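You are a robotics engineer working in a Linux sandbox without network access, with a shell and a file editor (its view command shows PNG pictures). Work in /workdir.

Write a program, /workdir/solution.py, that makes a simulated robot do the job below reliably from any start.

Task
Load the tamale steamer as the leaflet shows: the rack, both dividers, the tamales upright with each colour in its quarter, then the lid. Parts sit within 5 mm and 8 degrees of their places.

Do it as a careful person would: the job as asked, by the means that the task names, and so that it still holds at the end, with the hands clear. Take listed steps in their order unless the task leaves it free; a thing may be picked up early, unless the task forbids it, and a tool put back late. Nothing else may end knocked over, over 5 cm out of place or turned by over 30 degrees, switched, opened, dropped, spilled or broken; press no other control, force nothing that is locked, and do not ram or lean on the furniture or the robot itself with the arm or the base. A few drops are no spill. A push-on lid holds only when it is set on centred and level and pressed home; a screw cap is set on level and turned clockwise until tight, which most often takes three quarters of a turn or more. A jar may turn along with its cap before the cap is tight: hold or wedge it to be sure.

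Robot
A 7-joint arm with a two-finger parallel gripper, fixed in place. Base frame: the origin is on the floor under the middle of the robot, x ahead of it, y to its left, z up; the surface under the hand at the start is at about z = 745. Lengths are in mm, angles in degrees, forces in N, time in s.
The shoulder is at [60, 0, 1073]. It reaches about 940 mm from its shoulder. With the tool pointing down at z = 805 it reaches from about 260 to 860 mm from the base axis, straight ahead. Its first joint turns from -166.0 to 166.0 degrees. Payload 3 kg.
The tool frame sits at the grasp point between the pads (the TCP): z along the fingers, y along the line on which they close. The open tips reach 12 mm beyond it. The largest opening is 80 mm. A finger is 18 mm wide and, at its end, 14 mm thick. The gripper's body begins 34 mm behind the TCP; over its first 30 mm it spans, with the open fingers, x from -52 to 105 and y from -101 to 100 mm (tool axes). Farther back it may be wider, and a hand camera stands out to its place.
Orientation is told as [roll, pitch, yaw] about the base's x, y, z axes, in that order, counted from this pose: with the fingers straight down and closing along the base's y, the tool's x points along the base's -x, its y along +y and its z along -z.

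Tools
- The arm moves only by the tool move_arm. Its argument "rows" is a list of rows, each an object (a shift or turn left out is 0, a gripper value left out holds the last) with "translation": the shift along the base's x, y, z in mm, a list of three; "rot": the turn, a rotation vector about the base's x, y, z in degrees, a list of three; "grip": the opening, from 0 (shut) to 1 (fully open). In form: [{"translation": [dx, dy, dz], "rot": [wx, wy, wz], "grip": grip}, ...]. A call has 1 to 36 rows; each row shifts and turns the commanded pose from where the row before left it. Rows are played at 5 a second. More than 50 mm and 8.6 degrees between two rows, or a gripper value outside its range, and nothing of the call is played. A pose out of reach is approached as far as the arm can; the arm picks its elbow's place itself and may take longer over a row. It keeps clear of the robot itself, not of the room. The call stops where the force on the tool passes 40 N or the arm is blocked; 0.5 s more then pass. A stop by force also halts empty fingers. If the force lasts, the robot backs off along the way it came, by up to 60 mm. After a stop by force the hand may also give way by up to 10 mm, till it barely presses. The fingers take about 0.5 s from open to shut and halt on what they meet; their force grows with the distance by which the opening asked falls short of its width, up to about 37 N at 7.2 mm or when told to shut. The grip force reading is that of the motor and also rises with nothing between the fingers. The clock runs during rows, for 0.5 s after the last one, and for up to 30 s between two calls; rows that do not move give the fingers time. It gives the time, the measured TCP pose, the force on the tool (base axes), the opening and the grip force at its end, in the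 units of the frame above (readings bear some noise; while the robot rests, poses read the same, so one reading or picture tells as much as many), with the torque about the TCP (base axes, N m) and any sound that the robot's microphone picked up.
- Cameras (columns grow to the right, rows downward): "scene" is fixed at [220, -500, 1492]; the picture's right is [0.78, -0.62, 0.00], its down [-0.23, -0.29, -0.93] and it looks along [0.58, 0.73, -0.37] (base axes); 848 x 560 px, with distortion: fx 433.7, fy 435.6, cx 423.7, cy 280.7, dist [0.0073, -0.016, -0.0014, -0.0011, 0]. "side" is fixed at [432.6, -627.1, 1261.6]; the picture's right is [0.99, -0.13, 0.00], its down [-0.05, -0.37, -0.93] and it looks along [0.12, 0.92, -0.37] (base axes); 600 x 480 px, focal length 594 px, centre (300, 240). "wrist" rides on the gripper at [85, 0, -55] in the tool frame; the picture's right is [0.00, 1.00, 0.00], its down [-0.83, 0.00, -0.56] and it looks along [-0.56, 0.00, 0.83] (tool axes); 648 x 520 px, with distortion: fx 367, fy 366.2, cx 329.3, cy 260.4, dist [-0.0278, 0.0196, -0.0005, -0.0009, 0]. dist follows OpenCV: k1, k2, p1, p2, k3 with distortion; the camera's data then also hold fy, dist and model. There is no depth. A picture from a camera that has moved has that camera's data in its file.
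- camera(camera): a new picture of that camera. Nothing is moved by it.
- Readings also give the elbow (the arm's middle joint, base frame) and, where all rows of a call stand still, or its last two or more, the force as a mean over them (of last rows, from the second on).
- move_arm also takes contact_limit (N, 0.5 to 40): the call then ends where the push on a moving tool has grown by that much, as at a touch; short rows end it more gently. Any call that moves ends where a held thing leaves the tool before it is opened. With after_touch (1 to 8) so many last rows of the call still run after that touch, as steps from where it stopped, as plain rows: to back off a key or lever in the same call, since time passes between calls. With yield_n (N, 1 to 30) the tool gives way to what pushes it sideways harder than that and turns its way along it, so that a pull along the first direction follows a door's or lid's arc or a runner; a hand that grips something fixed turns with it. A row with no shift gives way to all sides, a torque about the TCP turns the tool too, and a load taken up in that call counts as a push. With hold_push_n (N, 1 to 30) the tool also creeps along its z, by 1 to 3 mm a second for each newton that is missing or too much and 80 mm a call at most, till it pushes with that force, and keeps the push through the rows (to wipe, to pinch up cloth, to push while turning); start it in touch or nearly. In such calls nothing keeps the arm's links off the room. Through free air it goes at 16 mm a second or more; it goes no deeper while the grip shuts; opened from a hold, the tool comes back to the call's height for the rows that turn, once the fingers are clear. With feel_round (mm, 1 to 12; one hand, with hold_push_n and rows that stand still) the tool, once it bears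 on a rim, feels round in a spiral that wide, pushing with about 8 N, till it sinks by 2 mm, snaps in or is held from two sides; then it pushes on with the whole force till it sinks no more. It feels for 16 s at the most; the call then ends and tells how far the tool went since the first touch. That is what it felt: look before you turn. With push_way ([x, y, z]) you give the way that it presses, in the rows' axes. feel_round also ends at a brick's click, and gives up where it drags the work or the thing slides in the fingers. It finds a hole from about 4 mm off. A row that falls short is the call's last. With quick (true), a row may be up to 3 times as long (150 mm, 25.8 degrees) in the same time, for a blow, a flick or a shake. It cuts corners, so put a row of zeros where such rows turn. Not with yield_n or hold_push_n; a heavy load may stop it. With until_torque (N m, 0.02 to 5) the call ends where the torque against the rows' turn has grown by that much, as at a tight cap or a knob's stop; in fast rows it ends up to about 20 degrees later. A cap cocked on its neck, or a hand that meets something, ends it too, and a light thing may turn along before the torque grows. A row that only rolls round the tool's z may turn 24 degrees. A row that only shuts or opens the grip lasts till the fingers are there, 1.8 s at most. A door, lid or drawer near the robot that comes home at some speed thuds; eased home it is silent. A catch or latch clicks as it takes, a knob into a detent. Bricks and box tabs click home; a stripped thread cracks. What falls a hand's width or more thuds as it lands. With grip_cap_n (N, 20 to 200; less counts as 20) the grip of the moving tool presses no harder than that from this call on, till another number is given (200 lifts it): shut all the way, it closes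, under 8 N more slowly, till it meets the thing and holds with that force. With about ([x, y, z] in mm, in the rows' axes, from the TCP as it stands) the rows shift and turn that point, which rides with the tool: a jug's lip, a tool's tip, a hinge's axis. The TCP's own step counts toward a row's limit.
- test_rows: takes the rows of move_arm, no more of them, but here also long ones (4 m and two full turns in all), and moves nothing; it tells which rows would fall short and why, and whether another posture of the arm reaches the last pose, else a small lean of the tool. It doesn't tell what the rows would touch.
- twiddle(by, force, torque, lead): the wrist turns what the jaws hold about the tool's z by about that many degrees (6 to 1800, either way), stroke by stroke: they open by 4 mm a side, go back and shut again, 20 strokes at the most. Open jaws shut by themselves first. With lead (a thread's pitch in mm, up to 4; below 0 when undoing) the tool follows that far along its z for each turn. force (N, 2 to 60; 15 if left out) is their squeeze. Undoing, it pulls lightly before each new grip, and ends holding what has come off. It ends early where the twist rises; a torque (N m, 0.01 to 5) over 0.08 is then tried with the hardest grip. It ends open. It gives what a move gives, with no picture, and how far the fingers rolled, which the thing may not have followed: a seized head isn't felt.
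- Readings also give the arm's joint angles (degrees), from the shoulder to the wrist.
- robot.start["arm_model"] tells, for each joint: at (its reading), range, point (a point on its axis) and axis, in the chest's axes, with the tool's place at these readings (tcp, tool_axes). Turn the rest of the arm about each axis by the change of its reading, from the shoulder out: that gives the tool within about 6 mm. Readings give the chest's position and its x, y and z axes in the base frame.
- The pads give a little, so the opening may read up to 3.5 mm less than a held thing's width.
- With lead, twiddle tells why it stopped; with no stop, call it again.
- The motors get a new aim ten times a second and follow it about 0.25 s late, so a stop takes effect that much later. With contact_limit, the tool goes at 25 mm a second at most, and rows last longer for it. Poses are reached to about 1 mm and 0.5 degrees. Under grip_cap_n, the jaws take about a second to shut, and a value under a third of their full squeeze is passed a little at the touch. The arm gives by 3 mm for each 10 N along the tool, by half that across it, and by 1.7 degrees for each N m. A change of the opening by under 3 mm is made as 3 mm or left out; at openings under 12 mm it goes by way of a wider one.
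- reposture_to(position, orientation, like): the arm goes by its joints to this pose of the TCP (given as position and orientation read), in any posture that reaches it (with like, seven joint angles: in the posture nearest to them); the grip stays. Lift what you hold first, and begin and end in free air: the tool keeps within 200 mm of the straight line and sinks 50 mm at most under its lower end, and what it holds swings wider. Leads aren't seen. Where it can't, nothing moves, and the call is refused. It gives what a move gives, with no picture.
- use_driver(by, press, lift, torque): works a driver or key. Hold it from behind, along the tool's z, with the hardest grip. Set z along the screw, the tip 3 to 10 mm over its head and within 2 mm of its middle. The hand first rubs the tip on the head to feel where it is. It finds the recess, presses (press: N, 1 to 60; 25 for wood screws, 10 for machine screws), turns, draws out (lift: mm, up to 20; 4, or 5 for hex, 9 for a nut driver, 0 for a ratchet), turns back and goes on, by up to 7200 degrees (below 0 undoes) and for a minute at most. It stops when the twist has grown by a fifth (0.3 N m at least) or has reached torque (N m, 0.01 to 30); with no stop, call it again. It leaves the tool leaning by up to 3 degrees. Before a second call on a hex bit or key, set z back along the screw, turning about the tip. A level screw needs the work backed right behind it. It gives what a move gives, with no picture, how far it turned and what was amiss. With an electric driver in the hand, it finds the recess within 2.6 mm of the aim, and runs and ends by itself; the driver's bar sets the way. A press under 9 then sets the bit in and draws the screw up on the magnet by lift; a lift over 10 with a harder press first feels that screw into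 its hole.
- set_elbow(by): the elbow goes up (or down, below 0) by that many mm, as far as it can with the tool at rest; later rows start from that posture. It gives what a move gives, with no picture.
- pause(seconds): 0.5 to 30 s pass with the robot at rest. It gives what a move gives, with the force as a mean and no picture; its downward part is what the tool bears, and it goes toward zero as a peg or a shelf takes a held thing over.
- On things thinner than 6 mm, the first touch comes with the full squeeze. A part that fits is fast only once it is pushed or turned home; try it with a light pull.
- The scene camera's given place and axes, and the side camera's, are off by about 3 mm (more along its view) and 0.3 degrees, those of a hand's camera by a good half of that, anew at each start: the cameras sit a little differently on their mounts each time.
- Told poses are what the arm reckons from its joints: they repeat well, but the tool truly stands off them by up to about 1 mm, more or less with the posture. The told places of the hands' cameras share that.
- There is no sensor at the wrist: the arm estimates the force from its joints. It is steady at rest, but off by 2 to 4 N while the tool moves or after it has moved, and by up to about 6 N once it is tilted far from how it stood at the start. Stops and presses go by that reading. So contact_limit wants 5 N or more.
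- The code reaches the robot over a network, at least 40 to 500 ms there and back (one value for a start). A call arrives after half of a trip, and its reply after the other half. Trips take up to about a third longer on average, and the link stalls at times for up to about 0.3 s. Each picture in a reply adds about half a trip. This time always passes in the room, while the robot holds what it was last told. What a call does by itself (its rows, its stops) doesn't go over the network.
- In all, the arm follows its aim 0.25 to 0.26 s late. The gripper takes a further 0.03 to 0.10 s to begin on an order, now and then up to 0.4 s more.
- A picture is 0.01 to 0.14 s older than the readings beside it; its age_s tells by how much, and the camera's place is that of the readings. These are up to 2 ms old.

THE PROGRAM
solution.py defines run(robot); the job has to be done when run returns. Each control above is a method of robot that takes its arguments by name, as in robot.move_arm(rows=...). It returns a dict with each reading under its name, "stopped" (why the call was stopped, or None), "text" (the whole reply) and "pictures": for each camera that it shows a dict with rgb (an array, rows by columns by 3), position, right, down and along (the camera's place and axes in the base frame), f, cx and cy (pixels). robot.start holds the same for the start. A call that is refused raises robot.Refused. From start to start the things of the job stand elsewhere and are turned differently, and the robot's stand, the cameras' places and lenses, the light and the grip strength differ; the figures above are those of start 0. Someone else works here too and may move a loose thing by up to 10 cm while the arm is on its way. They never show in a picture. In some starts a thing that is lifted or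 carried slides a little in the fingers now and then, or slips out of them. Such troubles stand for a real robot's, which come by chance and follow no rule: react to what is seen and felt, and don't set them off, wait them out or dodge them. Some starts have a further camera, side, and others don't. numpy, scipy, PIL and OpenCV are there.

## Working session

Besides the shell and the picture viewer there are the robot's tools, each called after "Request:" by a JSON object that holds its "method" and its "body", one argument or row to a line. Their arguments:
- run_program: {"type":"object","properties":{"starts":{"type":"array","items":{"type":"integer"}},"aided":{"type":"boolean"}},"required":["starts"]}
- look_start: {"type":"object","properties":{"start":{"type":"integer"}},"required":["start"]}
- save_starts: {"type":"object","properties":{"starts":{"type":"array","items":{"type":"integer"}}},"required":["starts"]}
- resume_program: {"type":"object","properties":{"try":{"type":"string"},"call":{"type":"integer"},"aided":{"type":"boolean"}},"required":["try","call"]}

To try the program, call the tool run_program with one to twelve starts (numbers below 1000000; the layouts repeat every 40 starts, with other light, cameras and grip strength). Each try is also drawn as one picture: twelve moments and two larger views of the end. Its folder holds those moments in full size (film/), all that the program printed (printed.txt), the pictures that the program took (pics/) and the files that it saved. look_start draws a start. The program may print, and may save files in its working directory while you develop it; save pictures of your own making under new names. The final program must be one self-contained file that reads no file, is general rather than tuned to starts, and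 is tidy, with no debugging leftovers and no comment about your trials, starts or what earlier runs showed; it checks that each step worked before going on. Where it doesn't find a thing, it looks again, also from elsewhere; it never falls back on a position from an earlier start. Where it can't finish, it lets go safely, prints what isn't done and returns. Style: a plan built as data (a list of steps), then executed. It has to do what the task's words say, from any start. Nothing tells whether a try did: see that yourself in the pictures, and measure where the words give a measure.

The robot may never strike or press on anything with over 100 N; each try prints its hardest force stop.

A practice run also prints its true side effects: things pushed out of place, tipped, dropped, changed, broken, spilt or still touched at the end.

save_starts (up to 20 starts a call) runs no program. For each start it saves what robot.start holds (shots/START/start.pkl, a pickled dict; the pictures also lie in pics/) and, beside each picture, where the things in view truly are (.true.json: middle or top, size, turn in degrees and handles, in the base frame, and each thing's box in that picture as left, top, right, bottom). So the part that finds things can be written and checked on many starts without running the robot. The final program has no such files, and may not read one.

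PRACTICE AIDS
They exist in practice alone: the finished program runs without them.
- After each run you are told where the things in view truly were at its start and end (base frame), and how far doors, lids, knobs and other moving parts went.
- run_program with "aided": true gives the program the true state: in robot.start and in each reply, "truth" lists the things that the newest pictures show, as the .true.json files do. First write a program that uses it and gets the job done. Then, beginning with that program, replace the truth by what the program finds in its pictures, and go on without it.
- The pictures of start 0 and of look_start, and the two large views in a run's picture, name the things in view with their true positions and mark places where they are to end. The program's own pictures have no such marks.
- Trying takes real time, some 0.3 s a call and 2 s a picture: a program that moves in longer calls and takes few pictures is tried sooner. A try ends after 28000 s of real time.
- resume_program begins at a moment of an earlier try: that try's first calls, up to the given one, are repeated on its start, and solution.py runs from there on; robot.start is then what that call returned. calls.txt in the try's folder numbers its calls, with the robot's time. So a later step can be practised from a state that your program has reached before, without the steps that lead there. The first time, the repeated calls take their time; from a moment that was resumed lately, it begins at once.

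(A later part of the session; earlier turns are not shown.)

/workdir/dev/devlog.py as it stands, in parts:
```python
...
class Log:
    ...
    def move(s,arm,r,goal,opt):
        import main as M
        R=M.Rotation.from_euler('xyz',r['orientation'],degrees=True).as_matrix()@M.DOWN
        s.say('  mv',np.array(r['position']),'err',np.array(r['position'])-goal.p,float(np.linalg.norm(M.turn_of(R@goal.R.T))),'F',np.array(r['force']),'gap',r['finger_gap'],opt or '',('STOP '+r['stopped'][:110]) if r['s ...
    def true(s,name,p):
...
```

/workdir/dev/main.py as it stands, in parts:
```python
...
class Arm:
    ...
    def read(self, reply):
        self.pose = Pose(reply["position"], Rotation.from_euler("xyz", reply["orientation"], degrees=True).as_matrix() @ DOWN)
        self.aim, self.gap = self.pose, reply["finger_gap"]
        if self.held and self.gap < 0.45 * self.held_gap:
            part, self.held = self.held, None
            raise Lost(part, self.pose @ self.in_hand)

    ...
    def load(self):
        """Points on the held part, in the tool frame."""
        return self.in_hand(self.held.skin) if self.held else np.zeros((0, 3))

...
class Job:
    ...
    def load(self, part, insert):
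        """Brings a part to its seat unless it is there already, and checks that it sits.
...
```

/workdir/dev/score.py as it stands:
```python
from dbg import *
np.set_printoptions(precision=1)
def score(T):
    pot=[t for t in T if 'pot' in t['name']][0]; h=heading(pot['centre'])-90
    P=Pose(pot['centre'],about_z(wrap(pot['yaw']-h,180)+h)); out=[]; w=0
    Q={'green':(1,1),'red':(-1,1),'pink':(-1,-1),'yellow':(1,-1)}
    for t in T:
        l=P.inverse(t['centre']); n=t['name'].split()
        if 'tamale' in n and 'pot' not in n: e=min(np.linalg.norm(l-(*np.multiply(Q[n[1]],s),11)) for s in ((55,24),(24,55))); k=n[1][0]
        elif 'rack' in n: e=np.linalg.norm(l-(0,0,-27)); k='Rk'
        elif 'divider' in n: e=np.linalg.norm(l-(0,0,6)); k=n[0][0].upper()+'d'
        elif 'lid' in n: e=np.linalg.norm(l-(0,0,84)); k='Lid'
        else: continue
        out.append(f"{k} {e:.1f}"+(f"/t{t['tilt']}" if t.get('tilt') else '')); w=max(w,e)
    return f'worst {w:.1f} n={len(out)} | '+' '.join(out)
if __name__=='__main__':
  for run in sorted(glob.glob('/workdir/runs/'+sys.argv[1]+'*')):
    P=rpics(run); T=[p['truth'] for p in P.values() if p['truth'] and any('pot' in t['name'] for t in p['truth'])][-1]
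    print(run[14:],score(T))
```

```bash
cd /workdir; for s in 8 18 27; do echo "=== $s"; grep -v world runs/017_start$s/log.txt | grep -B22 -A8 -m1 'SETBACK the \(arm\|red tamale can\)' | cut -c1-200; done; cd dev; python3 score.py 017
```

```text
=== 8
[151] check red tamale [483.2 319.3 832.5] yaw 0.0 tilt 0.0 | true [-2.8 -0.7  0.5] dyaw 35.0 tilt 0 inpot [-23.   54.9  28.5] 44.8
[151] == stand the second red tamale in
[152] grip red tamale lay 10.10 [ 0.  0. 50.] 251.58 -8.59
[153]   mv [226.7 247.8 877.9] err [ 0.2  0.  -0. ] 0.31 F [ 0.3  1.3 -3.6] gap 79.40   
[154] hover red tamale [203.1 224.7 764. ] yaw -0.0 tilt 90.0 | true [-1.9 -2.3  1. ] dyaw 44.0 tilt 90 moved [-2.3 -1.   0. ]
[155]   mv [226.7 247.7 878. ] err [ 0.  -0.1  0.1] 0.00 F [ 0.2  1.1 -3.5] gap 52.40 {'grip': 52}  
[156]   mv [203.8 224.  877.8] err [ 0.  -0.1 -0.2] 0.20 F [ 0.2 -1.4 -1.5] gap 52.40   
[157]   mv [203.7 224.6 798.7] err [-0.1  0.5 -0.3] 0.22 F [-1.3 -2.4 -0.3] gap 52.40   
[158]   mv [203.  224.3 763.4] err [-0.1 -0.4 -0.6] 0.51 F [-2.9  1.  -2.7] gap 52.40 {'contact_limit': 7.0}  
[159]   mv [203.  224.2 763.4] err [ 0.  -0.1  0. ] 0.00 F [-2.9  0.9 -2.4] gap 36.60 {'grip': 0}  
[160]   mv [203.9 224.1 794.1] err [0.4 0.4 0.7] 0.00 F [-1.2 -0.4 -3. ] gap 36.60   
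[162]   mv [165.3 492.9 833.3] err [-0.3  0.   0.3] 0.39 F [-2.3  1.3 -0.7] gap 36.50   
[163] held red tamale [166.7 495.  831.6] yaw -7.3 tilt 91.3 | true [-1.3  0.  -1.4] dyaw 42.7 tilt 90 slid [-2.8  0.7  1. ] [-0.9 -1.2 -0. ]
[164]   mv [164.1 490.7 795.3] err [-0.1 -0.1  0.5] 0.14 F [-1.8 -0.1 -1.4] gap 36.50   
[165]   mv [163.6 491.3 772.4] err [-0.6  0.5  5.6] 0.27 F [-0.3 -0.4 -0.9] gap 36.60 {'contact_limit': 7.0} STOP stopped in row 6: the force on the tool changed by as much as was asked; the commanded
[166]   mv [163.6 491.3 772.4] err [0. 0. 0.] 0.00 F [-0.3 -0.4 -1.2] gap 51.50 {'grip': 52}  
[167]   mv [163.6 490.3 817.5] err [ 0.  -1.   0.1] 0.00 F [-2.9 -1.5 -4.2] gap 51.50   
[168] grip red tamale stand 14.79 [ 0.  0. 78.] 349.22 99.06
[169]   mv [102.9 439.4 938.6] err [39.8 32.6 59.8] 73.23 F [-0.4  2.6 -0.3] gap 51.50   
[170]   mv [ 63.7 407.5 878.9] err [0.6 0.7 0.1] 0.18 F [-1.   1.  -0.7] gap 51.50   
[171]   mv [ 63.6 407.4 878.9] err [-0.1 -0.1  0. ] 0.53 F [-2.2  1.5 -0.1] gap 79.50 {'grip': 80.0}  
[172] hover red tamale [166.6 495.5 764. ] yaw -0.0 tilt 90.0 | true [ 0.6  1.5 -8. ] dyaw -40.0 tilt 90 moved [ 0.4  3.3 -9. ]
[172] SETBACK the red tamale cannot be reached
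[173]   mv [ 63.5 406.7 918.8] err [-0.1 -0.7 -0.1] 0.10 F [-0.5  2.1 -0.4] gap 79.50   
[175]   mv [ 192.8  536.7 1029.6] err [-17.7 -17.3 -12. ] 18.56 F [-1.   2.4 -2.5] gap 79.50   
[176]   mv [ 210.3  553.8 1040.9] err [-0.2 -0.2 -0.7] 0.13 F [-2.4 -1.1 -3.2] gap 79.50   
[177] relocated red tamale [164.2 491.9 773. ] yaw -4.8 tilt 90.0 | true [-1.8 -2.1  1. ] dyaw -44.8 tilt 90
[179]   mv [ 488.2  283.  1036.8] err [-0.1 -0.  -0. ] 0.39 F [-2.6 -0.5 -0.6] gap 79.50   
[180] pot [460.8 264.3 821.5] yaw -44.8 tilt 0.0 | true [-2.2 -0.7  0.5] dyaw 0.2 tilt 0 moved [-0.1  0.1  0. ] q 0.38
[181] grip red tamale stand 14.62 [ 0.  0. 78.] 348.08 98.99
[182]   mv [150.6 379.9 962.2] err [ 88.7 -25.6  83.4] 42.47 F [ 0.   1.8 -0.7] gap 79.50   
=== 18
[247]   mv [629.2 388.5 928.4] err [0.1 0.  0.2] 0.00 F [ 0.2 -0.6  1.1] gap 52.20 {'grip': 52}  
[248]   mv [629.5 387.7 928.5] err [-0.1 -0.1  0.1] 0.28 F [-0.4 -0.1  0. ] gap 52.20   
[249]   mv [629.5 388.4 887.6] err [-0.1  0.6 -0.4] 0.28 F [-0.3 -0.3  0.8] gap 52.20   
[250]   mv [629.6 387.1 853.6] err [ 0.  -0.7  0.6] 0.20 F [-0.2  0.2  0.8] gap 52.20 {'contact_limit': 7.0}  
[251]   mv [629.6 387.1 853.5] err [ 0.   0.  -0.1] 0.00 F [-0.3  0.3  0.7] gap 29.60 {'grip': 0}  
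[252]   mv [629.4 387.4 883.7] err [-0.2  0.3  0.2] 0.00 F [ 0.2  0.2 -1.8] gap 29.60   
[253] seat 0.00 0.00 room 3.06 twist 46.81
[254]   mv [ 443.   358.2 1010.1] err [-0.2  0.4  0.1] 0.23 F [ 1.   0.8 -1.3] gap 29.60   
[255] held yellow tamale [444.4 358.2 961.1] yaw -45.2 tilt 1.4 | true [ 0.4 -2.8  0.1] dyaw 5.8 tilt 1 slid [-0.2 -1.3  0. ] [ 0.7 -1.3 -0. ]
[255] pot [465.1 413.2 821.5] yaw -45.2 tilt 0.0 | true [ 0.1 -2.8  0.5] dyaw -1.2 tilt 0 moved [-0.2 -0.4  0. ] q 0.58
[256] seat 0.00 0.00 room 3.06 twist 46.53
[257]   mv [ 442.4  358.4 1009.6] err [-0.   0.  -0.5] 0.14 F [ 1.4  0.4 -1. ] gap 29.60   
[258]   mv [442.6 358.2 886.8] err [ 0.2 -0.2  0. ] 0.14 F [ 1.6 -0.2  0.3] gap 29.60 {'contact_limit': 7.0}  
[259]   mv [442.4 358.7 887. ] err [-0.2  0.5  0.2] 0.46 F [ 1.7 -0.4  0.2] gap 34.80 {'grip': 35.0}  
[260]   mv [442.2 358.2 931.8] err [-0.2 -0.5 -0.2] 0.00 F [-0.4 -0.2 -1.2] gap 34.80   
[262]   mv [ 486.3  436.5 1037.7] err [ 0.5 -0.3 -0.3] 0.41 F [ 0.4 -0.7 -0.4] gap 34.80   
[263]   mv [ 486.4  436.6 1038. ] err [0.1 0.1 0.3] 0.10 F [-0.2 -0.7 -0.5] gap 79.90 {'grip': 80.0}  
[264] pot [465.  413.6 821.5] yaw -45.0 tilt 0.0 | true [ 0.  -2.4  0.5] dyaw -1.0 tilt 0 moved [-0.2  0.4  0. ] q 0.58
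[264] check yellow tamale [443.3 356.2 832.5] yaw 0.0 tilt 0.0 | true [ 0.3 -2.8  0.5] dyaw -39.0 tilt 0 inpot [ 25.2 -55.9  28.5] -45.0
[264] == stand the second yellow tamale in
[265] grip yellow tamale stand 18.64 [ 0.  0. 78.] 261.48 63.53
[266]   mv [376.5 100.1 940.3] err [14.4 46.2 60. ] 7.70 F [-1.5  1.2 -0.7] gap 79.90    out of reach, approached as far as the arm can
[266] SETBACK the arm did not get where it should (out of reach)
[267]   mv [376.5  99.9 940.2] err [  0.   -0.2 -40.1] 0.14 F [-1.6  0.9 -0.8] gap 79.90    out of reach, approached as far as the arm can
[267] FURTHER the arm did not get where it should (out of reach)
[268]   mv [376.5  99.9 940.2] err [  0.   0. -40.] 0.00 F [-1.6  0.8 -0.7] gap 79.90    out of reach, approached as far as the arm can
[268] FURTHER the arm did not get where it should (out of reach)
[269]   mv [376.5  99.9 940.2] err [  0.   0. -40.] 0.00 F [-1.6  0.9 -0.8] gap 79.90    out of reach, approached as far as the arm can
[269] FURTHER the arm did not get where it should (out of reach)
[271]   mv [ 493.6  181.1 1042.9] err [ 0.4 -0.1  0.1] 0.29 F [ 0.2 -1.1 -0.7] gap 79.90   
[272] relocated yellow tamale [436.9 134.1 764. ] yaw 1.5 tilt 90.0 | true [ 0.9 -1.9  1. ] dyaw 44.5 tilt 90
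=== 27
[157]   mv [ 555.4  462.4 1009.5] err [-0.5  1.1  0. ] 0.26 F [ 0.5 -0.1 -0.5] gap 29.20   
[158]   mv [555.9 462.3 887. ] err [0.  1.  0.2] 0.27 F [-0.1  0.5 -0.9] gap 29.20 {'contact_limit': 7.0}  
[159]   mv [555.8 462.4 887.3] err [-0.1  0.1  0.3] 0.50 F [-0.9  0.  -0.2] gap 35.20 {'grip': 35.0}  
[160]   mv [555.6 461.7 931.8] err [-0.2 -0.7 -0.5] 0.00 F [ 0.4 -1.2  0. ] gap 35.20   
[162]   mv [ 534.6  438.7 1037.4] err [ 0.4  0.7 -0.2] 0.36 F [2.2 0.4 0. ] gap 35.20   
[163]   mv [ 534.4  438.3 1037.6] err [-0.2 -0.4  0.2] 0.10 F [3.4 0.6 1.1] gap 79.60 {'grip': 80.0}  
[164] pot [532.8 405.3 821.5] yaw -45.0 tilt 0.0 | true [-1.2 -0.7  0.5] dyaw -0.0 tilt 0 moved [-0.2  0.2  0. ] q 0.66
[164] check red tamale [555.1 462.7 832.5] yaw 0.0 tilt 0.0 | true [-0.9 -1.3  0.5] dyaw -9.0 tilt 0 inpot [-24.9  56.3  28.5] -45.0
[164] == stand the second red tamale in
[165] grip red tamale stand 13.52 [ 0.  0. 80.] 702.78 -24.93
[166]   mv [475.8 703.6 899.4] err [-0.4 -0.3 -0.6] 0.18 F [-0.1  1.  -2.2] gap 79.60   
[167] hover red tamale [528.9 757.2 795. ] yaw 0.0 tilt 0.0 | true [-2.1 -1.8  0. ] dyaw -36.0 tilt 0 moved [-0.4  0.3  0. ]
[168]   mv [475.9 703.4 899.6] err [ 0.1 -0.2  0.2] 0.10 F [-0.1  1.  -2. ] gap 51.70 {'grip': 52}  
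[169]   mv [529.2 757.4 899.6] err [0.3 0.2 0. ] 0.15 F [ 0.8 -1.9 -1.9] gap 51.70   
[170]   mv [528.6 757.1 860.1] err [-0.3 -0.1  0.1] 0.18 F [ 0.1 -0.7 -3.3] gap 51.70   
[171]   mv [528.5 757.1 825.1] err [-0.4 -0.1  0.1] 0.18 F [ 0.4 -0.7 -1.3] gap 51.70 {'contact_limit': 7.0}  
[172]   mv [528.6 757.1 825.1] err [0.1 0.  0. ] 0.10 F [ 0.1 -1.  -1.2] gap 35.20 {'grip': 0}  
[173]   mv [528.1 757.  855.9] err [-0.5 -0.1  0.8] 0.00 F [-0.3  1.  -3.9] gap 35.20   
[175]   mv [246.6 545.5 903.4] err [-0.  -1.2  9.4] 0.45 F [ 0.7 -0.1 -2.4] gap 35.20   
[176]   mv [246.7 546.  894. ] err [ 0.1 -0.7  0. ] 0.42 F [ 0.3 -0.9 -3.6] gap 35.20   
[177] held red tamale [246.5 546.8 863.7] yaw 20.5 tilt 1.7 | true [-1.5 -2.2 -0.3] dyaw -35.5 tilt 1 slid [-0.3  0.4  0.8] [-0.4  1.3  0. ]
[178]   mv [246.9 546.6 879.7] err [ 0.7  1.4 25.4] 1.24 F [-0.2 -0.8 -3.6] gap 35.20    out of reach, approached as far as the arm can
[178] SETBACK the arm did not get where it should (out of reach)
[179]   mv [247.1 546.3 919.3] err [ 0.2 -0.3 -0.4] 0.10 F [ 2.  -0.1 -4.8] gap 35.20   
[180]   mv [527.3 755.4 870. ] err [-0.7 -0.5 -0.3] 0.20 F [ 1.7  0.6 -1.8] gap 35.20   
[181]   mv [528.1 755.8 825. ] err [ 0.1 -0.1  3.7] 0.17 F [ 0.2 -0.8  1.7] gap 35.20 {'contact_limit': 7.0}  
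[182]   mv [528.1 755.9 825. ] err [0.  0.1 0. ] 0.12 F [-0.1 -0.4 -2.7] gap 52.20 {'grip': 52}  
[183]   mv [528.1 755.1 865.5] err [ 0.  -0.8 -4.5] 0.00 F [ 0.5  1.8 -4.5] gap 52.20   
[185]   mv [ 518.3  738.9 1009.2] err [  2.    4.5 -14.2] 39.49 F [ 0.3 -0.2 -2.3] gap 52.20   
[186]   mv [ 516.5  734.6 1023.8] err [0.2 0.2 0.4] 0.21 F [-0.6 -0.8 -1.9] gap 52.20   
[187]   mv [ 516.4  734.7 1023.8] err [-0.1  0.1  0. ] 0.00 F [-0.5 -0.8 -2. ] gap 80.10 {'grip': 80.0}  
017_start11 worst 2.4 n=12 | Rk 2.2 Ld 2.2 Ud 2.0 g 1.0 g 0.1 r 1.2 r 1.0 p 1.5 p 1.6 y 2.4 y 1.0 Lid 2.0
017_start16 worst 3.2 n=12 | Rk 2.2 Ld 2.2 Ud 3.2 g 1.9 g 1.0 r 0.5 r 0.2 p 1.2 p 1.2 y 1.3 y 2.7 Lid 1.4
017_start18 worst 348.9 n=12 | Rk 1.0 Ld 1.4 Ud 1.0 g 1.9 g 4.1 r 1.0 r 1.0 p 1.8 p 3.5 y 234.3/t90 y 1.3 Lid 348.9
017_start2 worst 2.3 n=12 | Rk 1.0 Ld 1.0 Ud 1.4 g 0.2 g 1.3 r 0.2 r 0.9 p 2.3 p 1.6 y 1.1 y 0.2 Lid 1.4
017_start24 worst 3.6 n=12 | Rk 3.6 Ld 2.2 Ud 2.2 g 1.2 g 2.4 r 2.4 r 0.5 p 2.2 p 1.2 y 1.9 y 1.3 Lid 2.2
017_start27 worst 355.7 n=12 | Rk 1.0 Ld 2.2 Ud 1.4 g 1.3 g 1.1 r 2.1 r 279.9/t1 p 203.0 p 114.5 y 268.3 y 164.5 Lid 355.7
017_start31 worst 2.2 n=12 | Rk 1.4 Ld 1.4 Ud 1.4 g 1.9 g 1.1 r 2.2 r 1.9 p 1.6 p 1.1 y 1.1 y 1.1 Lid 1.0
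017_start8 worst 349.5 n=12 | Rk 2.8 Ld 2.8 Ud 3.6 g 0.2 g 0.2 r 330.5/t90 r 1.4 p 159.1 p 113.9 y 118.4 y 262.9 Lid 349.5
```

```bash
cd /workdir; python3 - <<'E'
import pickle
d=pickle.load(open('shots/0/start.pkl','rb'))
for k,v in d['arm_model'].items(): print(k,v)
print(d['text'][:1500])
E
grep -h '  test' runs/017*/log.txt | cut -c1-260 | head -20; grep -v world runs/017_start18/log.txt | sed -n '/^\[272\]/,$p' | grep -v FURTHER | head -30 | cut -c1-170
```

```text
at [58.8, -3.41, 1.15, 122.44, 0.08, 60.98, 59.9]
range [[-164.0, 164.0], [-99.0, 99.0], [-164.0, 164.0], [6.0, 174.0], [-164.0, 164.0], [-33.0, 179.0], [-209.0, 119.0]]
point [[60.0, 0.0, 0.0], [60.0, 0.0, 0.0], [50.3, -16.1, 315.4], [91.5, 55.2, 320.3], [279.8, 380.4, 206.1], [279.8, 380.4, 206.1], [324.0, 456.5, 99.1]]
axis [[0.0, 0.0, 1.0], [-0.8554, 0.518, 0.0], [-0.0308, -0.0508, 0.9982], [-0.8655, 0.5009, -0.0012], [0.4384, 0.7565, -0.4853], [-0.8652, 0.5014, 0.0], [0.0, -0.0001, -1.0]]
slides [False, False, False, False, False, False, False]
tcp [324.0, 456.5, -0.9]
tool_axes [[-1.0, -0.0001, 0.0], [-0.0001, 1.0, -0.0001], [0.0, -0.0001, -1.0]]
time_s: 0.0
position: [324.1, 456.7, 1072.1]
orientation: [0.0, 0.0, 0.0]
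force: [0.0, 0.0, 0.0]
torque: [0.0, 0.0, 0.0]
finger_gap: 80.1
gripper_force: 0.0
joint angles: [58.8, -3.4, 1.1, 122.4, 0.1, 61.0, 59.9]
elbow: [92.1, 55.0, 1393.2]
chest position: [0.1, -0.0, 1073.0]
chest axes: [[1.0, 0.0, 0.0], [0.0, 1.0, 0.0], [0.0, 0.0, 1.0]]
[272] relocated yellow tamale [436.9 134.1 764. ] yaw 1.5 tilt 90.0 | true [ 0.9 -1.9  1. ] dyaw 44.5 tilt 90
[274]   mv [ 484.6  437.6 1037.8] err [-1.   0.4 -0.2] 0.35 F [ 2.2 -2.   0.2] gap 79.90   
[275] pot [465.4 413.6 821.5] yaw -45.1 tilt 0.0 | true [ 0.4 -2.4  0.5] dyaw -1.1 tilt 0 moved [0.4 0.  0. ] q 0.63
[276] grip yellow tamale stand 18.70 [ 0.  0. 78.] 261.34 63.07
[277]   mv [375.9 100.2 941.1] err [14.4 45.4 60.8] 7.80 F [-0.5  1.5  0.4] gap 79.90    out of reach, approached as far as the arm can
[277] SETBACK the arm did not get where it should (out of reach)
[278]   mv [376.9 100.7 940.9] err [  1.    0.5 -40.2] 0.22 F [-1.2  0.8 -0.1] gap 79.90    out of reach, approached as far as the arm can
[279]   mv [376.9 100.7 940.9] err [  0.   0. -40.] 0.00 F [-1.1  0.7 -0.2] gap 79.90    out of reach, approached as far as the arm can
[280]   mv [376.9 100.7 940.9] err [  0.   0. -40.] 0.00 F [-1.2  0.7 -0.2] gap 79.90    out of reach, approached as far as the arm can
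[282]   mv [ 492.6  181.3 1043.2] err [-0.5 -0.2  0.4] 0.47 F [-0.2 -0.8 -0.4] gap 79.90   
[283] relocated yellow tamale [436.8 134.2 764. ] yaw 1.5 tilt 90.0 | true [ 0.8 -1.8  1. ] dyaw 44.5 tilt 90
[285]   mv [ 486.   436.8 1038.2] err [ 0.  -0.4  0.2] 0.29 F [ 0.9 -1.8  1. ] gap 79.90   
[286] pot [465.2 413.9 821.5] yaw -45.2 tilt 0.0 | true [ 0.2 -2.1  0.5] dyaw -1.2 tilt 0 moved [-0.2  0.3  0. ] q 0.61
[287] grip yellow tamale stand 18.71 [ 0.  0. 78.] 261.31 63.02
[288]   mv [376.4 101.  940.2] err [15.  46.2 59.9] 8.00 F [-1.7  1.3 -0.2] gap 79.90    out of reach, approached as far as the arm can
[288] SETBACK the arm did not get where it should (out of reach)
[289]   mv [376.7 101.3 942.5] err [  0.3   0.3 -37.7] 0.10 F [-1.3  0.8 -1. ] gap 79.90    out of reach, approached as far as the arm can
[290]   mv [376.7 101.3 942.4] err [  0.    0.  -40.1] 0.00 F [-1.3  0.6 -1. ] gap 79.90    out of reach, approached as far as the arm can
[291]   mv [376.7 101.3 942.4] err [  0.   0. -40.] 0.00 F [-1.3  0.6 -0.9] gap 79.90    out of reach, approached as far as the arm can
[293]   mv [ 493.4  181.9 1044. ] err [0.3 0.3 1.2] 0.37 F [ 0.1 -1.5 -0.2] gap 79.90   
[294] relocated yellow tamale [436.7 134.2 764. ] yaw 1.5 tilt 90.0 | true [ 0.7 -1.8  1. ] dyaw 44.5 tilt 90
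[296]   mv [ 486.1  437.3 1037.2] err [ 0.3 -0.2 -0.8] 0.36 F [ 1.5 -1.6 -0.2] gap 79.90   
[297] pot [465.4 413.6 821.5] yaw -45.2 tilt 0.0 | true [ 0.4 -2.4  0.5] dyaw -1.2 tilt 0 moved [ 0.1 -0.3  0. ] q 0.58
[298] grip yellow tamale stand 18.72 [ 0.  0. 78.] 261.24 63.02
[299]   mv [376.3 100.9 940.7] err [15.  46.  60.4] 8.20 F [-0.9  0.8 -0.6] gap 79.90    out of reach, approached as far as the arm can
[299] SETBACK the arm did not get where it should (out of reach)
[300]   mv [376.5 101.1 942.3] err [  0.2   0.2 -38.4] 0.10 F [-1.6  0.3 -1. ] gap 79.90    out of reach, approached as far as the arm can
[301]   mv [376.5 101.2 942.3] err [  0.    0.1 -40. ] 0.10 F [-2.   0.1 -1.5] gap 79.90    out of reach, approached as far as the arm can
[302]   mv [376.5 101.2 942.3] err [  0.   0. -40.] 0.00 F [-2.   0.  -1.4] gap 79.90    out of reach, approached as far as the arm can
[304]   mv [ 493.   181.6 1043.1] err [ 0.  -0.   0.3] 0.23 F [-0.8 -1.7  0.3] gap 79.90   
```

```bash
cd /workdir; cp solution.py /tmp/wrapper_keep.py; cat > solution.py <<'E'
import sys; sys.path.insert(0,'/workdir/dev')
import numpy as np
def run(robot):
    print(robot.start['text'][:700])
    Z=lambda *t:{'translation':list(t),'rot':[0,0,0]}
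    for rows in ([Z(0,0,-10)],[Z(0,0,40)],[Z(0,0,-10),Z(0,0,50)],[Z(-14,-46,-60)],[Z(0,0,-10),Z(-14,-46,-60),Z(-14,-46,-60)],[Z(900,0,0)],[Z(10,0,0),Z(900,0,0)]):
        r=robot.test_rows(rows=rows); print(rows,{k:v for k,v in r.items() if k not in('truth',)})
E
```

```text
(no output)
```

Request:
{"method": "resume_program", "body": {
  "try": "017_start18",
  "call": 266
}}

```text
start 18: the program ran to its end; ended at 506 s after 7 calls; force stops 0; side effects: none; picture: runs/018_start18/film.png
truly, at the start (base frame, mm): small tamale pot middle [465.0, 416.0, 821.0], turned -44.0 degrees; steamer rack middle [154.0, 565.0, 790.0], turned 105.0 degrees; lower divider middle [278.0, 704.0, 799.0], turned -44.0 degrees; upper divider middle [313.0, 739.0, 799.0], turned -44.0 degrees; frozen green tamale middle [435.0, 579.0, 804.0], turned -165.0 degrees; frozen green tamale middle [525.0, 234.0, 804.0], turned -155.0 degrees; frozen red tamale middle [292.0, 307.0, 795.0], turned 130.0 degrees; frozen red tamale middle [414.0, 766.0, 795.0], turned 97.0 degrees; frozen pink tamale middle [632.0, 305.0, 804.0], turned 48.0 degrees; frozen pink tamale middle [322.0, 506.0, 804.0], turned -44.0 degrees; frozen yellow tamale middle [436.0, 136.0, 763.0], turned 137.0 degrees; frozen yellow tamale middle [629.0, 390.0, 804.0], turned -96.0 degrees; glass steamer lid middle [696.0, 188.0, 777.0], turned -44.0 degrees
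truly, at the end (base frame, mm): small tamale pot middle [465.0, 416.0, 821.0], turned -44.0 degrees; steamer rack middle [465.0, 415.0, 794.0], turned 45.0 degrees; lower divider middle [466.0, 415.0, 827.0], turned -46.0 degrees; upper divider middle [465.0, 415.0, 827.0], turned -135.0 degrees; frozen green tamale middle [520.0, 437.0, 832.0], turned 174.0 degrees; frozen green tamale middle [521.0, 391.0, 832.0], turned -73.0 degrees; frozen red tamale middle [485.0, 472.0, 832.0], turned 163.0 degrees; frozen red tamale middle [443.0, 471.0, 832.0], turned 176.0 degrees; frozen pink tamale middle [408.0, 394.0, 832.0], turned 75.0 degrees; frozen pink tamale middle [407.0, 440.0, 832.0], turned -54.0 degrees; frozen yellow tamale middle [436.0, 136.0, 763.0], turned 137.0 degrees; frozen yellow tamale middle [443.0, 359.0, 832.0], turned -141.0 degrees; glass steamer lid middle [696.0, 188.0, 777.0], turned -44.0 degrees; blue board middle [465.0, 416.0, 760.0], turned -44.0 degrees
0.0, 1.0, -0.0002], [0.0, 0.0002, 1.0]]
[{'translation': [0, 0, -10], 'rot': [0, 0, 0]}] {'stopped': None, 'text': 'every row is in reach', 'every row is in reach': '', 'pictures': {}}
[{'translation': [0, 0, 40], 'rot': [0, 0, 0]}] {'stopped': None, 'text': "would fall short: row 1 (row 1: the arm would meet the robot's body; short by 40.0 mm and 0.0 degrees; another posture of the arm reaches the last pose)", 'would fall short': "row 1 (row 1: the arm would meet the robot's body; short by 40.0 mm and 0.0 degrees; another posture of the arm reaches the last pose)", 'pictures': {}}
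[{'translation': [0, 0, -10], 'rot': [0, 0, 0]}, {'translation': [0, 0, 50], 'rot': [0, 0, 0]}] {'stopped': None, 'text': "would fall short: row 2 (row 2: the arm would meet the robot's body; short by 41.0 mm and 0.0 degrees; another posture of the arm reaches the last pose)", 'would fall short': "row 2 (row 2: the arm would meet the robot's body; short by 41.0 mm and 0.0 degrees; another posture of the arm reaches the last pose)", 'pictures': {}}
[{'translation': [-14, -46, -60], 'rot': [0, 0, 0]}] {'stopped': None, 'text': "would fall short: row 1 (row 1: the arm would meet the robot's body; short by 77.0 mm and 0.0 degrees; another posture of the arm reaches the last pose)", 'would fall short': "row 1 (row 1: the arm would meet the robot's body; short by 77.0 mm and 0.0 degrees; another posture of the arm reaches the last pose)", 'pictures': {}}
[{'translation': [0, 0, -10], 'rot': [0, 0, 0]}, {'translation': [-14, -46, -60], 'rot': [0, 0, 0]}, {'translation': [-14, -46, -60], 'rot': [0, 0, 0]}] {'stopped': None, 'text': 'every row is in reach', 'every row is in reach': '', 'pictures': {}}
[{'translation': [900, 0, 0], 'rot': [0, 0, 0]}] {'stopped': None, 'text': 'would fall short: row 1 (row 1: the arm is stretched; short by 350.0 mm and 0.0 degrees; no clear posture reaches the last pose from here)', 'would fall short': 'row 1 (row 1: the arm is stretched; short by 350.0 mm and 0.0 degrees; no clear posture reaches the last pose from here)', 'pictures': {}}
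[{'translation': [10, 0, 0], 'rot': [0, 0, 0]}, {'translation': [900, 0, 0], 'rot': [0, 0, 0]}] {'stopped': None, 'text': 'would fall short: row 2 (row 2: the arm is stretched; short by 360.0 mm and 0.0 degrees; no clear posture reaches the last pose from here)', 'would fall short': 'row 2 (row 2: the arm is stretched; short by 360.0 mm and 0.0 degrees; no clear posture reaches the last pose from here)', 'pictures': {}}
```

```bash
cd /workdir; cat > solution.py <<'E'
import sys; sys.path.insert(0,'/workdir/dev')
import numpy as np
def run(robot):
    s=robot.start
    print({k:s.get(k) for k in ('position','orientation','joint angles','elbow')})
    Z=lambda *t:{'translation':list(t),'rot':[0,0,0]}
    for rows in ([Z(0,0,-25)],[Z(0,0,-65)]):
        r=robot.test_rows(rows=rows); print(r['text'])
E
python3 - <<'E'
import re
s=open('/workdir/dev/devlog.py').read()
s=s.replace("'gap',r['finger_gap'],","'gap',r['finger_gap'],'q',np.round(r['joint angles']).astype(int),")
open('/workdir/dev/devlog.py','w').write(s)
E
```

```text
(no output)
```

Request:
{"method": "resume_program", "body": {
  "try": "017_start18",
  "call": 266
}}

```text
start 18: the program ran to its end; ended at 506 s after 2 calls; force stops 0; side effects: none; picture: runs/019_start18/film.png
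truly, at the start (base frame, mm): small tamale pot middle [465.0, 416.0, 821.0], turned -44.0 degrees; steamer rack middle [154.0, 565.0, 790.0], turned 105.0 degrees; lower divider middle [278.0, 704.0, 799.0], turned -44.0 degrees; upper divider middle [313.0, 739.0, 799.0], turned -44.0 degrees; frozen green tamale middle [435.0, 579.0, 804.0], turned -165.0 degrees; frozen green tamale middle [525.0, 234.0, 804.0], turned -155.0 degrees; frozen red tamale middle [292.0, 307.0, 795.0], turned 130.0 degrees; frozen red tamale middle [414.0, 766.0, 795.0], turned 97.0 degrees; frozen pink tamale middle [632.0, 305.0, 804.0], turned 48.0 degrees; frozen pink tamale middle [322.0, 506.0, 804.0], turned -44.0 degrees; frozen yellow tamale middle [436.0, 136.0, 763.0], turned 137.0 degrees; frozen yellow tamale middle [629.0, 390.0, 804.0], turned -96.0 degrees; glass steamer lid middle [696.0, 188.0, 777.0], turned -44.0 degrees
truly, at the end (base frame, mm): small tamale pot middle [465.0, 416.0, 821.0], turned -44.0 degrees; steamer rack middle [465.0, 415.0, 794.0], turned 45.0 degrees; lower divider middle [466.0, 415.0, 827.0], turned -46.0 degrees; upper divider middle [465.0, 415.0, 827.0], turned -135.0 degrees; frozen green tamale middle [520.0, 437.0, 832.0], turned 174.0 degrees; frozen green tamale middle [521.0, 391.0, 832.0], turned -73.0 degrees; frozen red tamale middle [485.0, 472.0, 832.0], turned 163.0 degrees; frozen red tamale middle [443.0, 471.0, 832.0], turned 176.0 degrees; frozen pink tamale middle [408.0, 394.0, 832.0], turned 75.0 degrees; frozen pink tamale middle [407.0, 440.0, 832.0], turned -54.0 degrees; frozen yellow tamale middle [436.0, 136.0, 763.0], turned 137.0 degrees; frozen yellow tamale middle [443.0, 359.0, 832.0], turned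 -141.0 degrees; glass steamer lid middle [696.0, 188.0, 777.0], turned -44.0 degrees; blue board middle [465.0, 416.0, 760.0], turned -44.0 degrees
{'position': [376.4, 100.0, 940.5], 'orientation': [0.2, -27.3, 46.7], 'joint angles': [-15.2, -38.2, 41.2, 173.8, 78.9, 34.7, -89.5], 'elbow': [-66.9, 90.9, 1360.0]}
every row is in reach
every row is in reach
```

Request:
{"method": "resume_program", "body": {
  "try": "017_start27",
  "call": 178
}}

```text
start 27: the program ran to its end; ended at 373 s after 2 calls; force stops 0; side effects: frozen red1 is still touched; picture: runs/020_start27/film.png
truly, at the start (base frame, mm): small tamale pot middle [534.0, 406.0, 821.0], turned -45.0 degrees; steamer rack middle [231.0, 580.0, 790.0], turned 86.0 degrees; lower divider middle [350.0, 696.0, 799.0], turned -45.0 degrees; upper divider middle [386.0, 732.0, 799.0], turned -45.0 degrees; frozen green tamale middle [493.0, 583.0, 804.0], turned 69.0 degrees; frozen green tamale middle [596.0, 238.0, 804.0], turned -132.0 degrees; frozen red tamale middle [320.0, 356.0, 795.0], turned 120.0 degrees; frozen red tamale middle [531.0, 759.0, 795.0], turned 126.0 degrees; frozen pink tamale middle [670.0, 324.0, 804.0], turned -8.0 degrees; frozen pink tamale middle [392.0, 498.0, 804.0], turned -45.0 degrees; frozen yellow tamale middle [821.0, 320.0, 804.0], turned 167.0 degrees; frozen yellow tamale middle [713.0, 390.0, 804.0], turned 167.0 degrees; glass steamer lid middle [704.0, 121.0, 777.0], turned -21.0 degrees
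truly, at the end (base frame, mm): small tamale pot middle [534.0, 406.0, 821.0], turned -45.0 degrees; steamer rack middle [533.0, 406.0, 794.0], turned 45.0 degrees; lower divider middle [532.0, 405.0, 827.0], turned -45.0 degrees; upper divider middle [533.0, 405.0, 827.0], turned -135.0 degrees; frozen green tamale middle [589.0, 427.0, 832.0], turned 51.0 degrees; frozen green tamale middle [591.0, 384.0, 832.0], turned -63.0 degrees; frozen red tamale middle [556.0, 464.0, 832.0], turned 99.0 degrees; frozen red tamale middle [248.0, 550.0, 850.0], turned 146.0 degrees; frozen pink tamale middle [670.0, 324.0, 804.0], turned -8.0 degrees; frozen pink tamale middle [392.0, 498.0, 804.0], turned -45.0 degrees; frozen yellow tamale middle [821.0, 320.0, 804.0], turned 167.0 degrees; frozen yellow tamale middle [713.0, 390.0, 804.0], turned 167.0 degrees; glass steamer lid middle [704.0, 121.0, 777.0], turned -21.0 degrees; blue board middle [534.0, 406.0, 760.0], turned -45.0 degrees
{'position': [246.9, 546.7, 879.7], 'orientation': [0.0, -45.2, 65.2], 'joint angles': [94.7, 27.4, -23.2, 142.8, -2.5, -32.8, 15.5], 'elbow': [75.0, 214.1, 1319.1]}
would fall short: row 1 (row 1: joint 6 at its end (1 is at the shoulder); short by 21.0 mm and 0.0 degrees; another posture of the arm reaches the last pose)
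would fall short: row 1 (row 1: joint 6 at its end (1 is at the shoulder); short by 61.0 mm and 0.0 degrees; another posture of the arm reaches the last pose)
```

```bash
cd /workdir; cp /tmp/wrapper_keep.py solution.py; for s in 18 16; do grep -v 'world\|  mv' runs/017_start$s/log.txt | sed -n '/first green/,$p' | grep 'held\|check\|seat\|SETB\|==' | cut -c1-185 | head -64 | sed 's/tamale//; s/yaw [-0-9.]* //; s/dyaw [-0-9.]* //' ; done
```

```text
[90] == stand the first green  in
[100] seat 126.00 0.00 room 4.72 twist 100.51
[102] held green  [519.3 390.6 961.4] tilt 1.5 | true [ 0.3 -1.4 -0.6] tilt 2 slid [-0.2  1.5  0. ] [-0.4 -1.1 -0. ]
[103] seat 126.00 0.00 room 4.64 twist 100.15
[111] check green  [521.9 388.8 832.5] tilt 0.0 | true [ 0.9 -2.2  0.5] tilt 0 inpot [57.8 22.7 28.5] -44.9
[111] == stand the second green  in
[121] seat 24.00 0.00 room 4.42 twist -4.52
[123] held green  [521.8 434.8 961.3] tilt 2.2 | true [-0.2 -2.2  0.3] tilt 1 slid [ 0.4 -0.9  0. ] [-1.4 -1.6 -0. ]
[124] seat 24.00 0.00 room 4.42 twist -5.07
[132] check green  [521.  434.7 832.5] tilt 0.0 | true [ 1.  -2.3  0.5] tilt 0 inpot [24.5 54.6 28.5] -44.8
[132] == stand the first red  in
[142] seat 78.00 0.00 room 4.19 twist 30.10
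[144] held red  [487.4 468.6 961.1] tilt 1.8 | true [ 0.4 -2.4  0.1] tilt 1 slid [ 1.2 -0.2  0. ] [ 0.6 -1.3  0. ]
[145] seat 78.00 0.00 room 5.90 twist 29.97
[153] check red  [486.2 469.9 832.5] tilt 0.0 | true [ 1.2 -2.1  0.5] tilt 0 inpot [-25.1  54.8  28.5] -45.0
[153] == stand the second red  in
[165] held red  [185.  562.2 862.2] tilt 3.4 | true [ 1.  -0.8 -0.8] tilt 1 slid [-0.1 -0.5  2.2] [-0.6  3.2  0. ]
[180] seat 102.00 0.00 room 3.81 twist 81.18
[182] held red  [442.2 469.6 959.9] tilt 0.5 | true [ 0.2 -1.4 -1.1] tilt 0 slid [-0.8  0.8  0.7] [-0.3 -0.  -0. ]
[183] seat 105.00 0.00 room 3.12 twist 84.22
[191] check red  [443.7 470.  832.5] tilt 0.0 | true [ 0.7 -1.   0.5] tilt 0 inpot [-55.   24.5  28.5] -44.8
[191] == stand the first pink  in
[201] seat 36.00 0.00 room 5.37 twist -60.45
[203] held pink  [409.6 435.2 961.3] tilt 1.4 | true [-0.4 -1.8  0.3] tilt 2 slid [-0.6 -0.7  0. ] [-0.5 -1.3  0. ]
[204] seat 36.00 0.00 room 4.78 twist -60.18
[212] check pink  [408.4 439.2 832.5] tilt 0.0 | true [ 1.4 -0.8  0.5] tilt 0 inpot [-58.1 -22.2  28.5] -44.9
[212] SETBACK the pink  does not sit in its place
[222] check pink  [408.2 438.9 832.5] tilt 0.0 | true [ 1.2 -1.1  0.5] tilt 0 inpot [-58.1 -22.3  28.5] -44.9
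[222] == stand the second pink  in
[232] seat 72.00 0.00 room 3.93 twist -6.41
[234] held pink  [408.3 390.7 961. ] tilt 1.3 | true [-0.7 -2.3 -0. ] tilt 1 slid [ 1.7 -1.   0. ] [-0.4 -1.1  0. ]
[235] seat 72.00 0.00 room 4.16 twist -6.60
[243] check pink  [408.9 391.2 832.5] tilt 0.0 | true [ 0.9 -2.8  0.5] tilt 0 inpot [-23.9 -55.7  28.5] -44.8
[243] == stand the first yellow  in
[253] seat 0.00 0.00 room 3.06 twist 46.81
[255] held yellow  [444.4 358.2 961.1] tilt 1.4 | true [ 0.4 -2.8  0.1] tilt 1 slid [-0.2 -1.3  0. ] [ 0.7 -1.3 -0. ]
[256] seat 0.00 0.00 room 3.06 twist 46.53
[264] check yellow  [443.3 356.2 832.5] tilt 0.0 | true [ 0.3 -2.8  0.5] tilt 0 inpot [ 25.2 -55.9  28.5] -45.0
[264] == stand the second yellow  in
[266] SETBACK the arm did not get where it should (out of reach)
[277] SETBACK the arm did not get where it should (out of reach)
[288] SETBACK the arm did not get where it should (out of reach)
[299] SETBACK the arm did not get where it should (out of reach)
[310] SETBACK the arm did not get where it should (out of reach)
[321] SETBACK the arm did not get where it should (out of reach)
[102] == stand the first green  in
[112] seat 114.00 0.00 room 6.04 twist 111.31
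[113] SETBACK the green  slipped out of the fingers
[131] seat 114.00 0.00 room 6.04 twist 111.30
[133] held green  [480.2 278.9 961.2] tilt 1.0 | true [-2.8 -0.1  0.2] tilt 1 slid [-3.   0.9  0. ] [0.8 0.5 0. ]
[134] seat 120.00 0.00 room 4.61 twist 117.61
[142] check green  [483.3 280.4 832.5] tilt 0.0 | true [-1.7  0.4  0.5] tilt 0 inpot [54.  25.2 28.5] 44.4
[142] == stand the second green  in
[152] seat 30.00 1.30 room 4.25 twist 7.61
[153] SETBACK the green  slipped out of the fingers
[171] seat 30.00 1.30 room 4.25 twist 7.64
[173] held green  [480.8 324.2 961.4] tilt 1.8 | true [-2.2  0.2  0.4] tilt 2 slid [0.4 1.4 0. ] [ 0.4 -0.5 -0. ]
[174] seat 27.00 1.30 room 3.63 twist 4.91
[182] check green  [482.2 321.8 832.5] tilt 0.0 | true [-1.8  0.8  0.5] tilt 0 inpot [24.2 54.  28.5] 44.3
[182] == stand the first red  in
[191] SETBACK the red  slipped out of the fingers
[209] seat 66.00 0.00 room 3.59 twist 39.17
[211] held red  [446.3 356.4 957.7] tilt 0.4 | true [-1.7 -0.6  1.7] tilt 0 slid [-0.1  1.7  3.6] [ 0.1 -0.7 -0. ]
[212] seat 69.00 0.00 room 3.60 twist 42.13
[220] check red  [448.2 357.  832.5] tilt 0.0 | true [-1.8  1.   0.5] tilt 0 inpot [-24.4  55.4  28.5] 44.3
[220] == stand the second red  in
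[231] SETBACK the red  slipped out of the fingers
[251] held red  [124.1 529.8 832.6] tilt 89.8 | true [-0.9  0.8 -0.4] tilt 90 slid [-2.  1.  0.] [-0.7 -0.1 -0. ]
[268] SETBACK the red  slipped out of the fingers
[291] held red  [121.5 527.2 862.7] tilt 2.5 | true [-1.5  0.2  0.7] tilt 0 slid [0.4 1.1 1.6] [-0.4  2.6  0. ]
[306] seat -0.00 1.30 room 4.13 twist 90.55
[308] held red  [404.4 354.4 953.7] tilt 0.6 | true [-2.6  1.4 -1.3] tilt 1 slid [-0.3  1.2  7.4] [0.3 0.6 0. ]
[309] seat -3.00 0.00 room 3.59 twist 87.14
[317] check red  [404.6 356.  832.5] tilt 0.0 | true [-1.4  1.   0.5] tilt 0 inpot [-55.3  24.3  28.5] 44.3
[317] == stand the first pink  in
[327] seat -48.00 0.00 room 3.80 twist -48.17
[329] held pink  [369.  322.1 960.6] tilt 0.5 | true [-2.   0.1 -0.4] tilt 1 slid [1.7 0.2 0. ] [-0.2 -0.5 -0. ]
[330] seat -45.00 0.00 room 3.95 twist -44.89
[338] check pink  [368.7 320.4 832.5] tilt 0.0 | true [-3.3  0.4  0.5] tilt 0 inpot [-56.  -26.1  28.5] 44.3
[338] == stand the second pink  in
[348] seat 90.00 0.00 room 2.96 twist 4.05
[350] held pink  [370.5 277.4 961.2] tilt 2.8 | true [-2.5 -0.6  4.2] tilt 0 slid [0.5 1.  0.1] [ 1.1 -2.7  0. ]
[351] seat 93.00 0.00 room 3.68 twist 7.57
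[359] check pink  [365.4 274.2 832.5] tilt 0.0 | true [-2.6  0.2  0.5] tilt 0 inpot [-26.1 -61.6  28.5] 44.3
[359] SETBACK the pink  does not sit in its place
[369] check pink  [365.5 274.5 832.5] tilt 0.0 | true [-2.5  0.5  0.5] tilt 0 inpot [-26.1 -61.6  28.5] 44.3
[379] seat 60.00 0.00 room 2.96 twist 4.02
[381] held pink  [369.9 278.1 960.8] tilt 1.7 | true [-3.1 -0.9  0.8] tilt 0 slid [0.6 1.2 0. ] [ 0.1 -1.7 -0. ]
[382] seat 63.00 0.00 room 3.61 twist 7.13
[390] check pink  [369.4 276.5 832.5] tilt 0.0 | true [-3.6  0.5  0.5] tilt 0 inpot [-24.5 -57.   28.5] 44.3
[390] == stand the first yellow  in
[400] seat 126.00 0.00 room 4.33 twist 46.52
[402] held yellow  [403.6 245.2 961.5] tilt 1.7 | true [-1.4  0.2  1.5] tilt 0 slid [-0.8  1.9  0. ] [ 0.9 -1.6  0. ]
[403] seat 126.00 0.00 room 5.45 twist 46.52
[411] check yellow  [405.8 242.5 832.5] tilt 0.0 | true [-1.2 -0.5  0.5] tilt 0 inpot [ 25.1 -56.   28.5] 44.2
[411] == stand the second yellow  in
[421] seat 150.00 1.30 room 3.07 twist 103.22
[423] held yellow  [446.  245.3 961.8] tilt 1.9 | true [-2.   0.3 -0.2] tilt 2 slid [-2.5  1.1  0. ] [ 1.  -0.9  0. ]
[424] seat 147.00 2.60 room 2.98 twist 99.49
[432] check yellow  [448.2 241.5 832.5] tilt 0.0 | true [-2.8 -0.5  0.5] tilt 0 inpot [ 56.1 -27.2  28.5] 44.3
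[432] SETBACK the yellow  does not sit in its place
[442] check yellow  [449.9 242.9 832.5] tilt 0.0 | true [-1.1  0.9  0.5] tilt 0 inpot [ 56.3 -25.1  28.5] 44.3
[442] == check all the s
[445] check green  [483.6 280.5 832.5] tilt 0.0 | true [-1.4  0.5  0.5] tilt 0 inpot [54.2 25.4 28.5] 44.3
[448] check green  [482.2 321.6 832.5] tilt 0.0 | true [-1.8  0.6  0.5] tilt 0 inpot [24.4 53.9 28.5] 44.3
[451] check red  [404.6 356.  832.5] tilt 0.0 | true [-1.4  1.   0.5] tilt 0 inpot [-55.1  24.4  28.5] 44.3
[454] check red  [448.1 356.8 832.5] tilt 0.0 | true [-1.9  0.8  0.5] tilt 0 inpot [-24.6  55.3  28.5] 44.3
[457] check pink  [370.  275.7 832.5] tilt 0.0 | true [-3.  -0.3  0.5] tilt 0 inpot [-24.  -57.3  28.5] 44.3
[460] check pink  [368.8 320.9 832.5] tilt 0.0 | true [-3.2  0.9  0.5] tilt 0 inpot [-56.2 -25.9  28.5] 44.4
```

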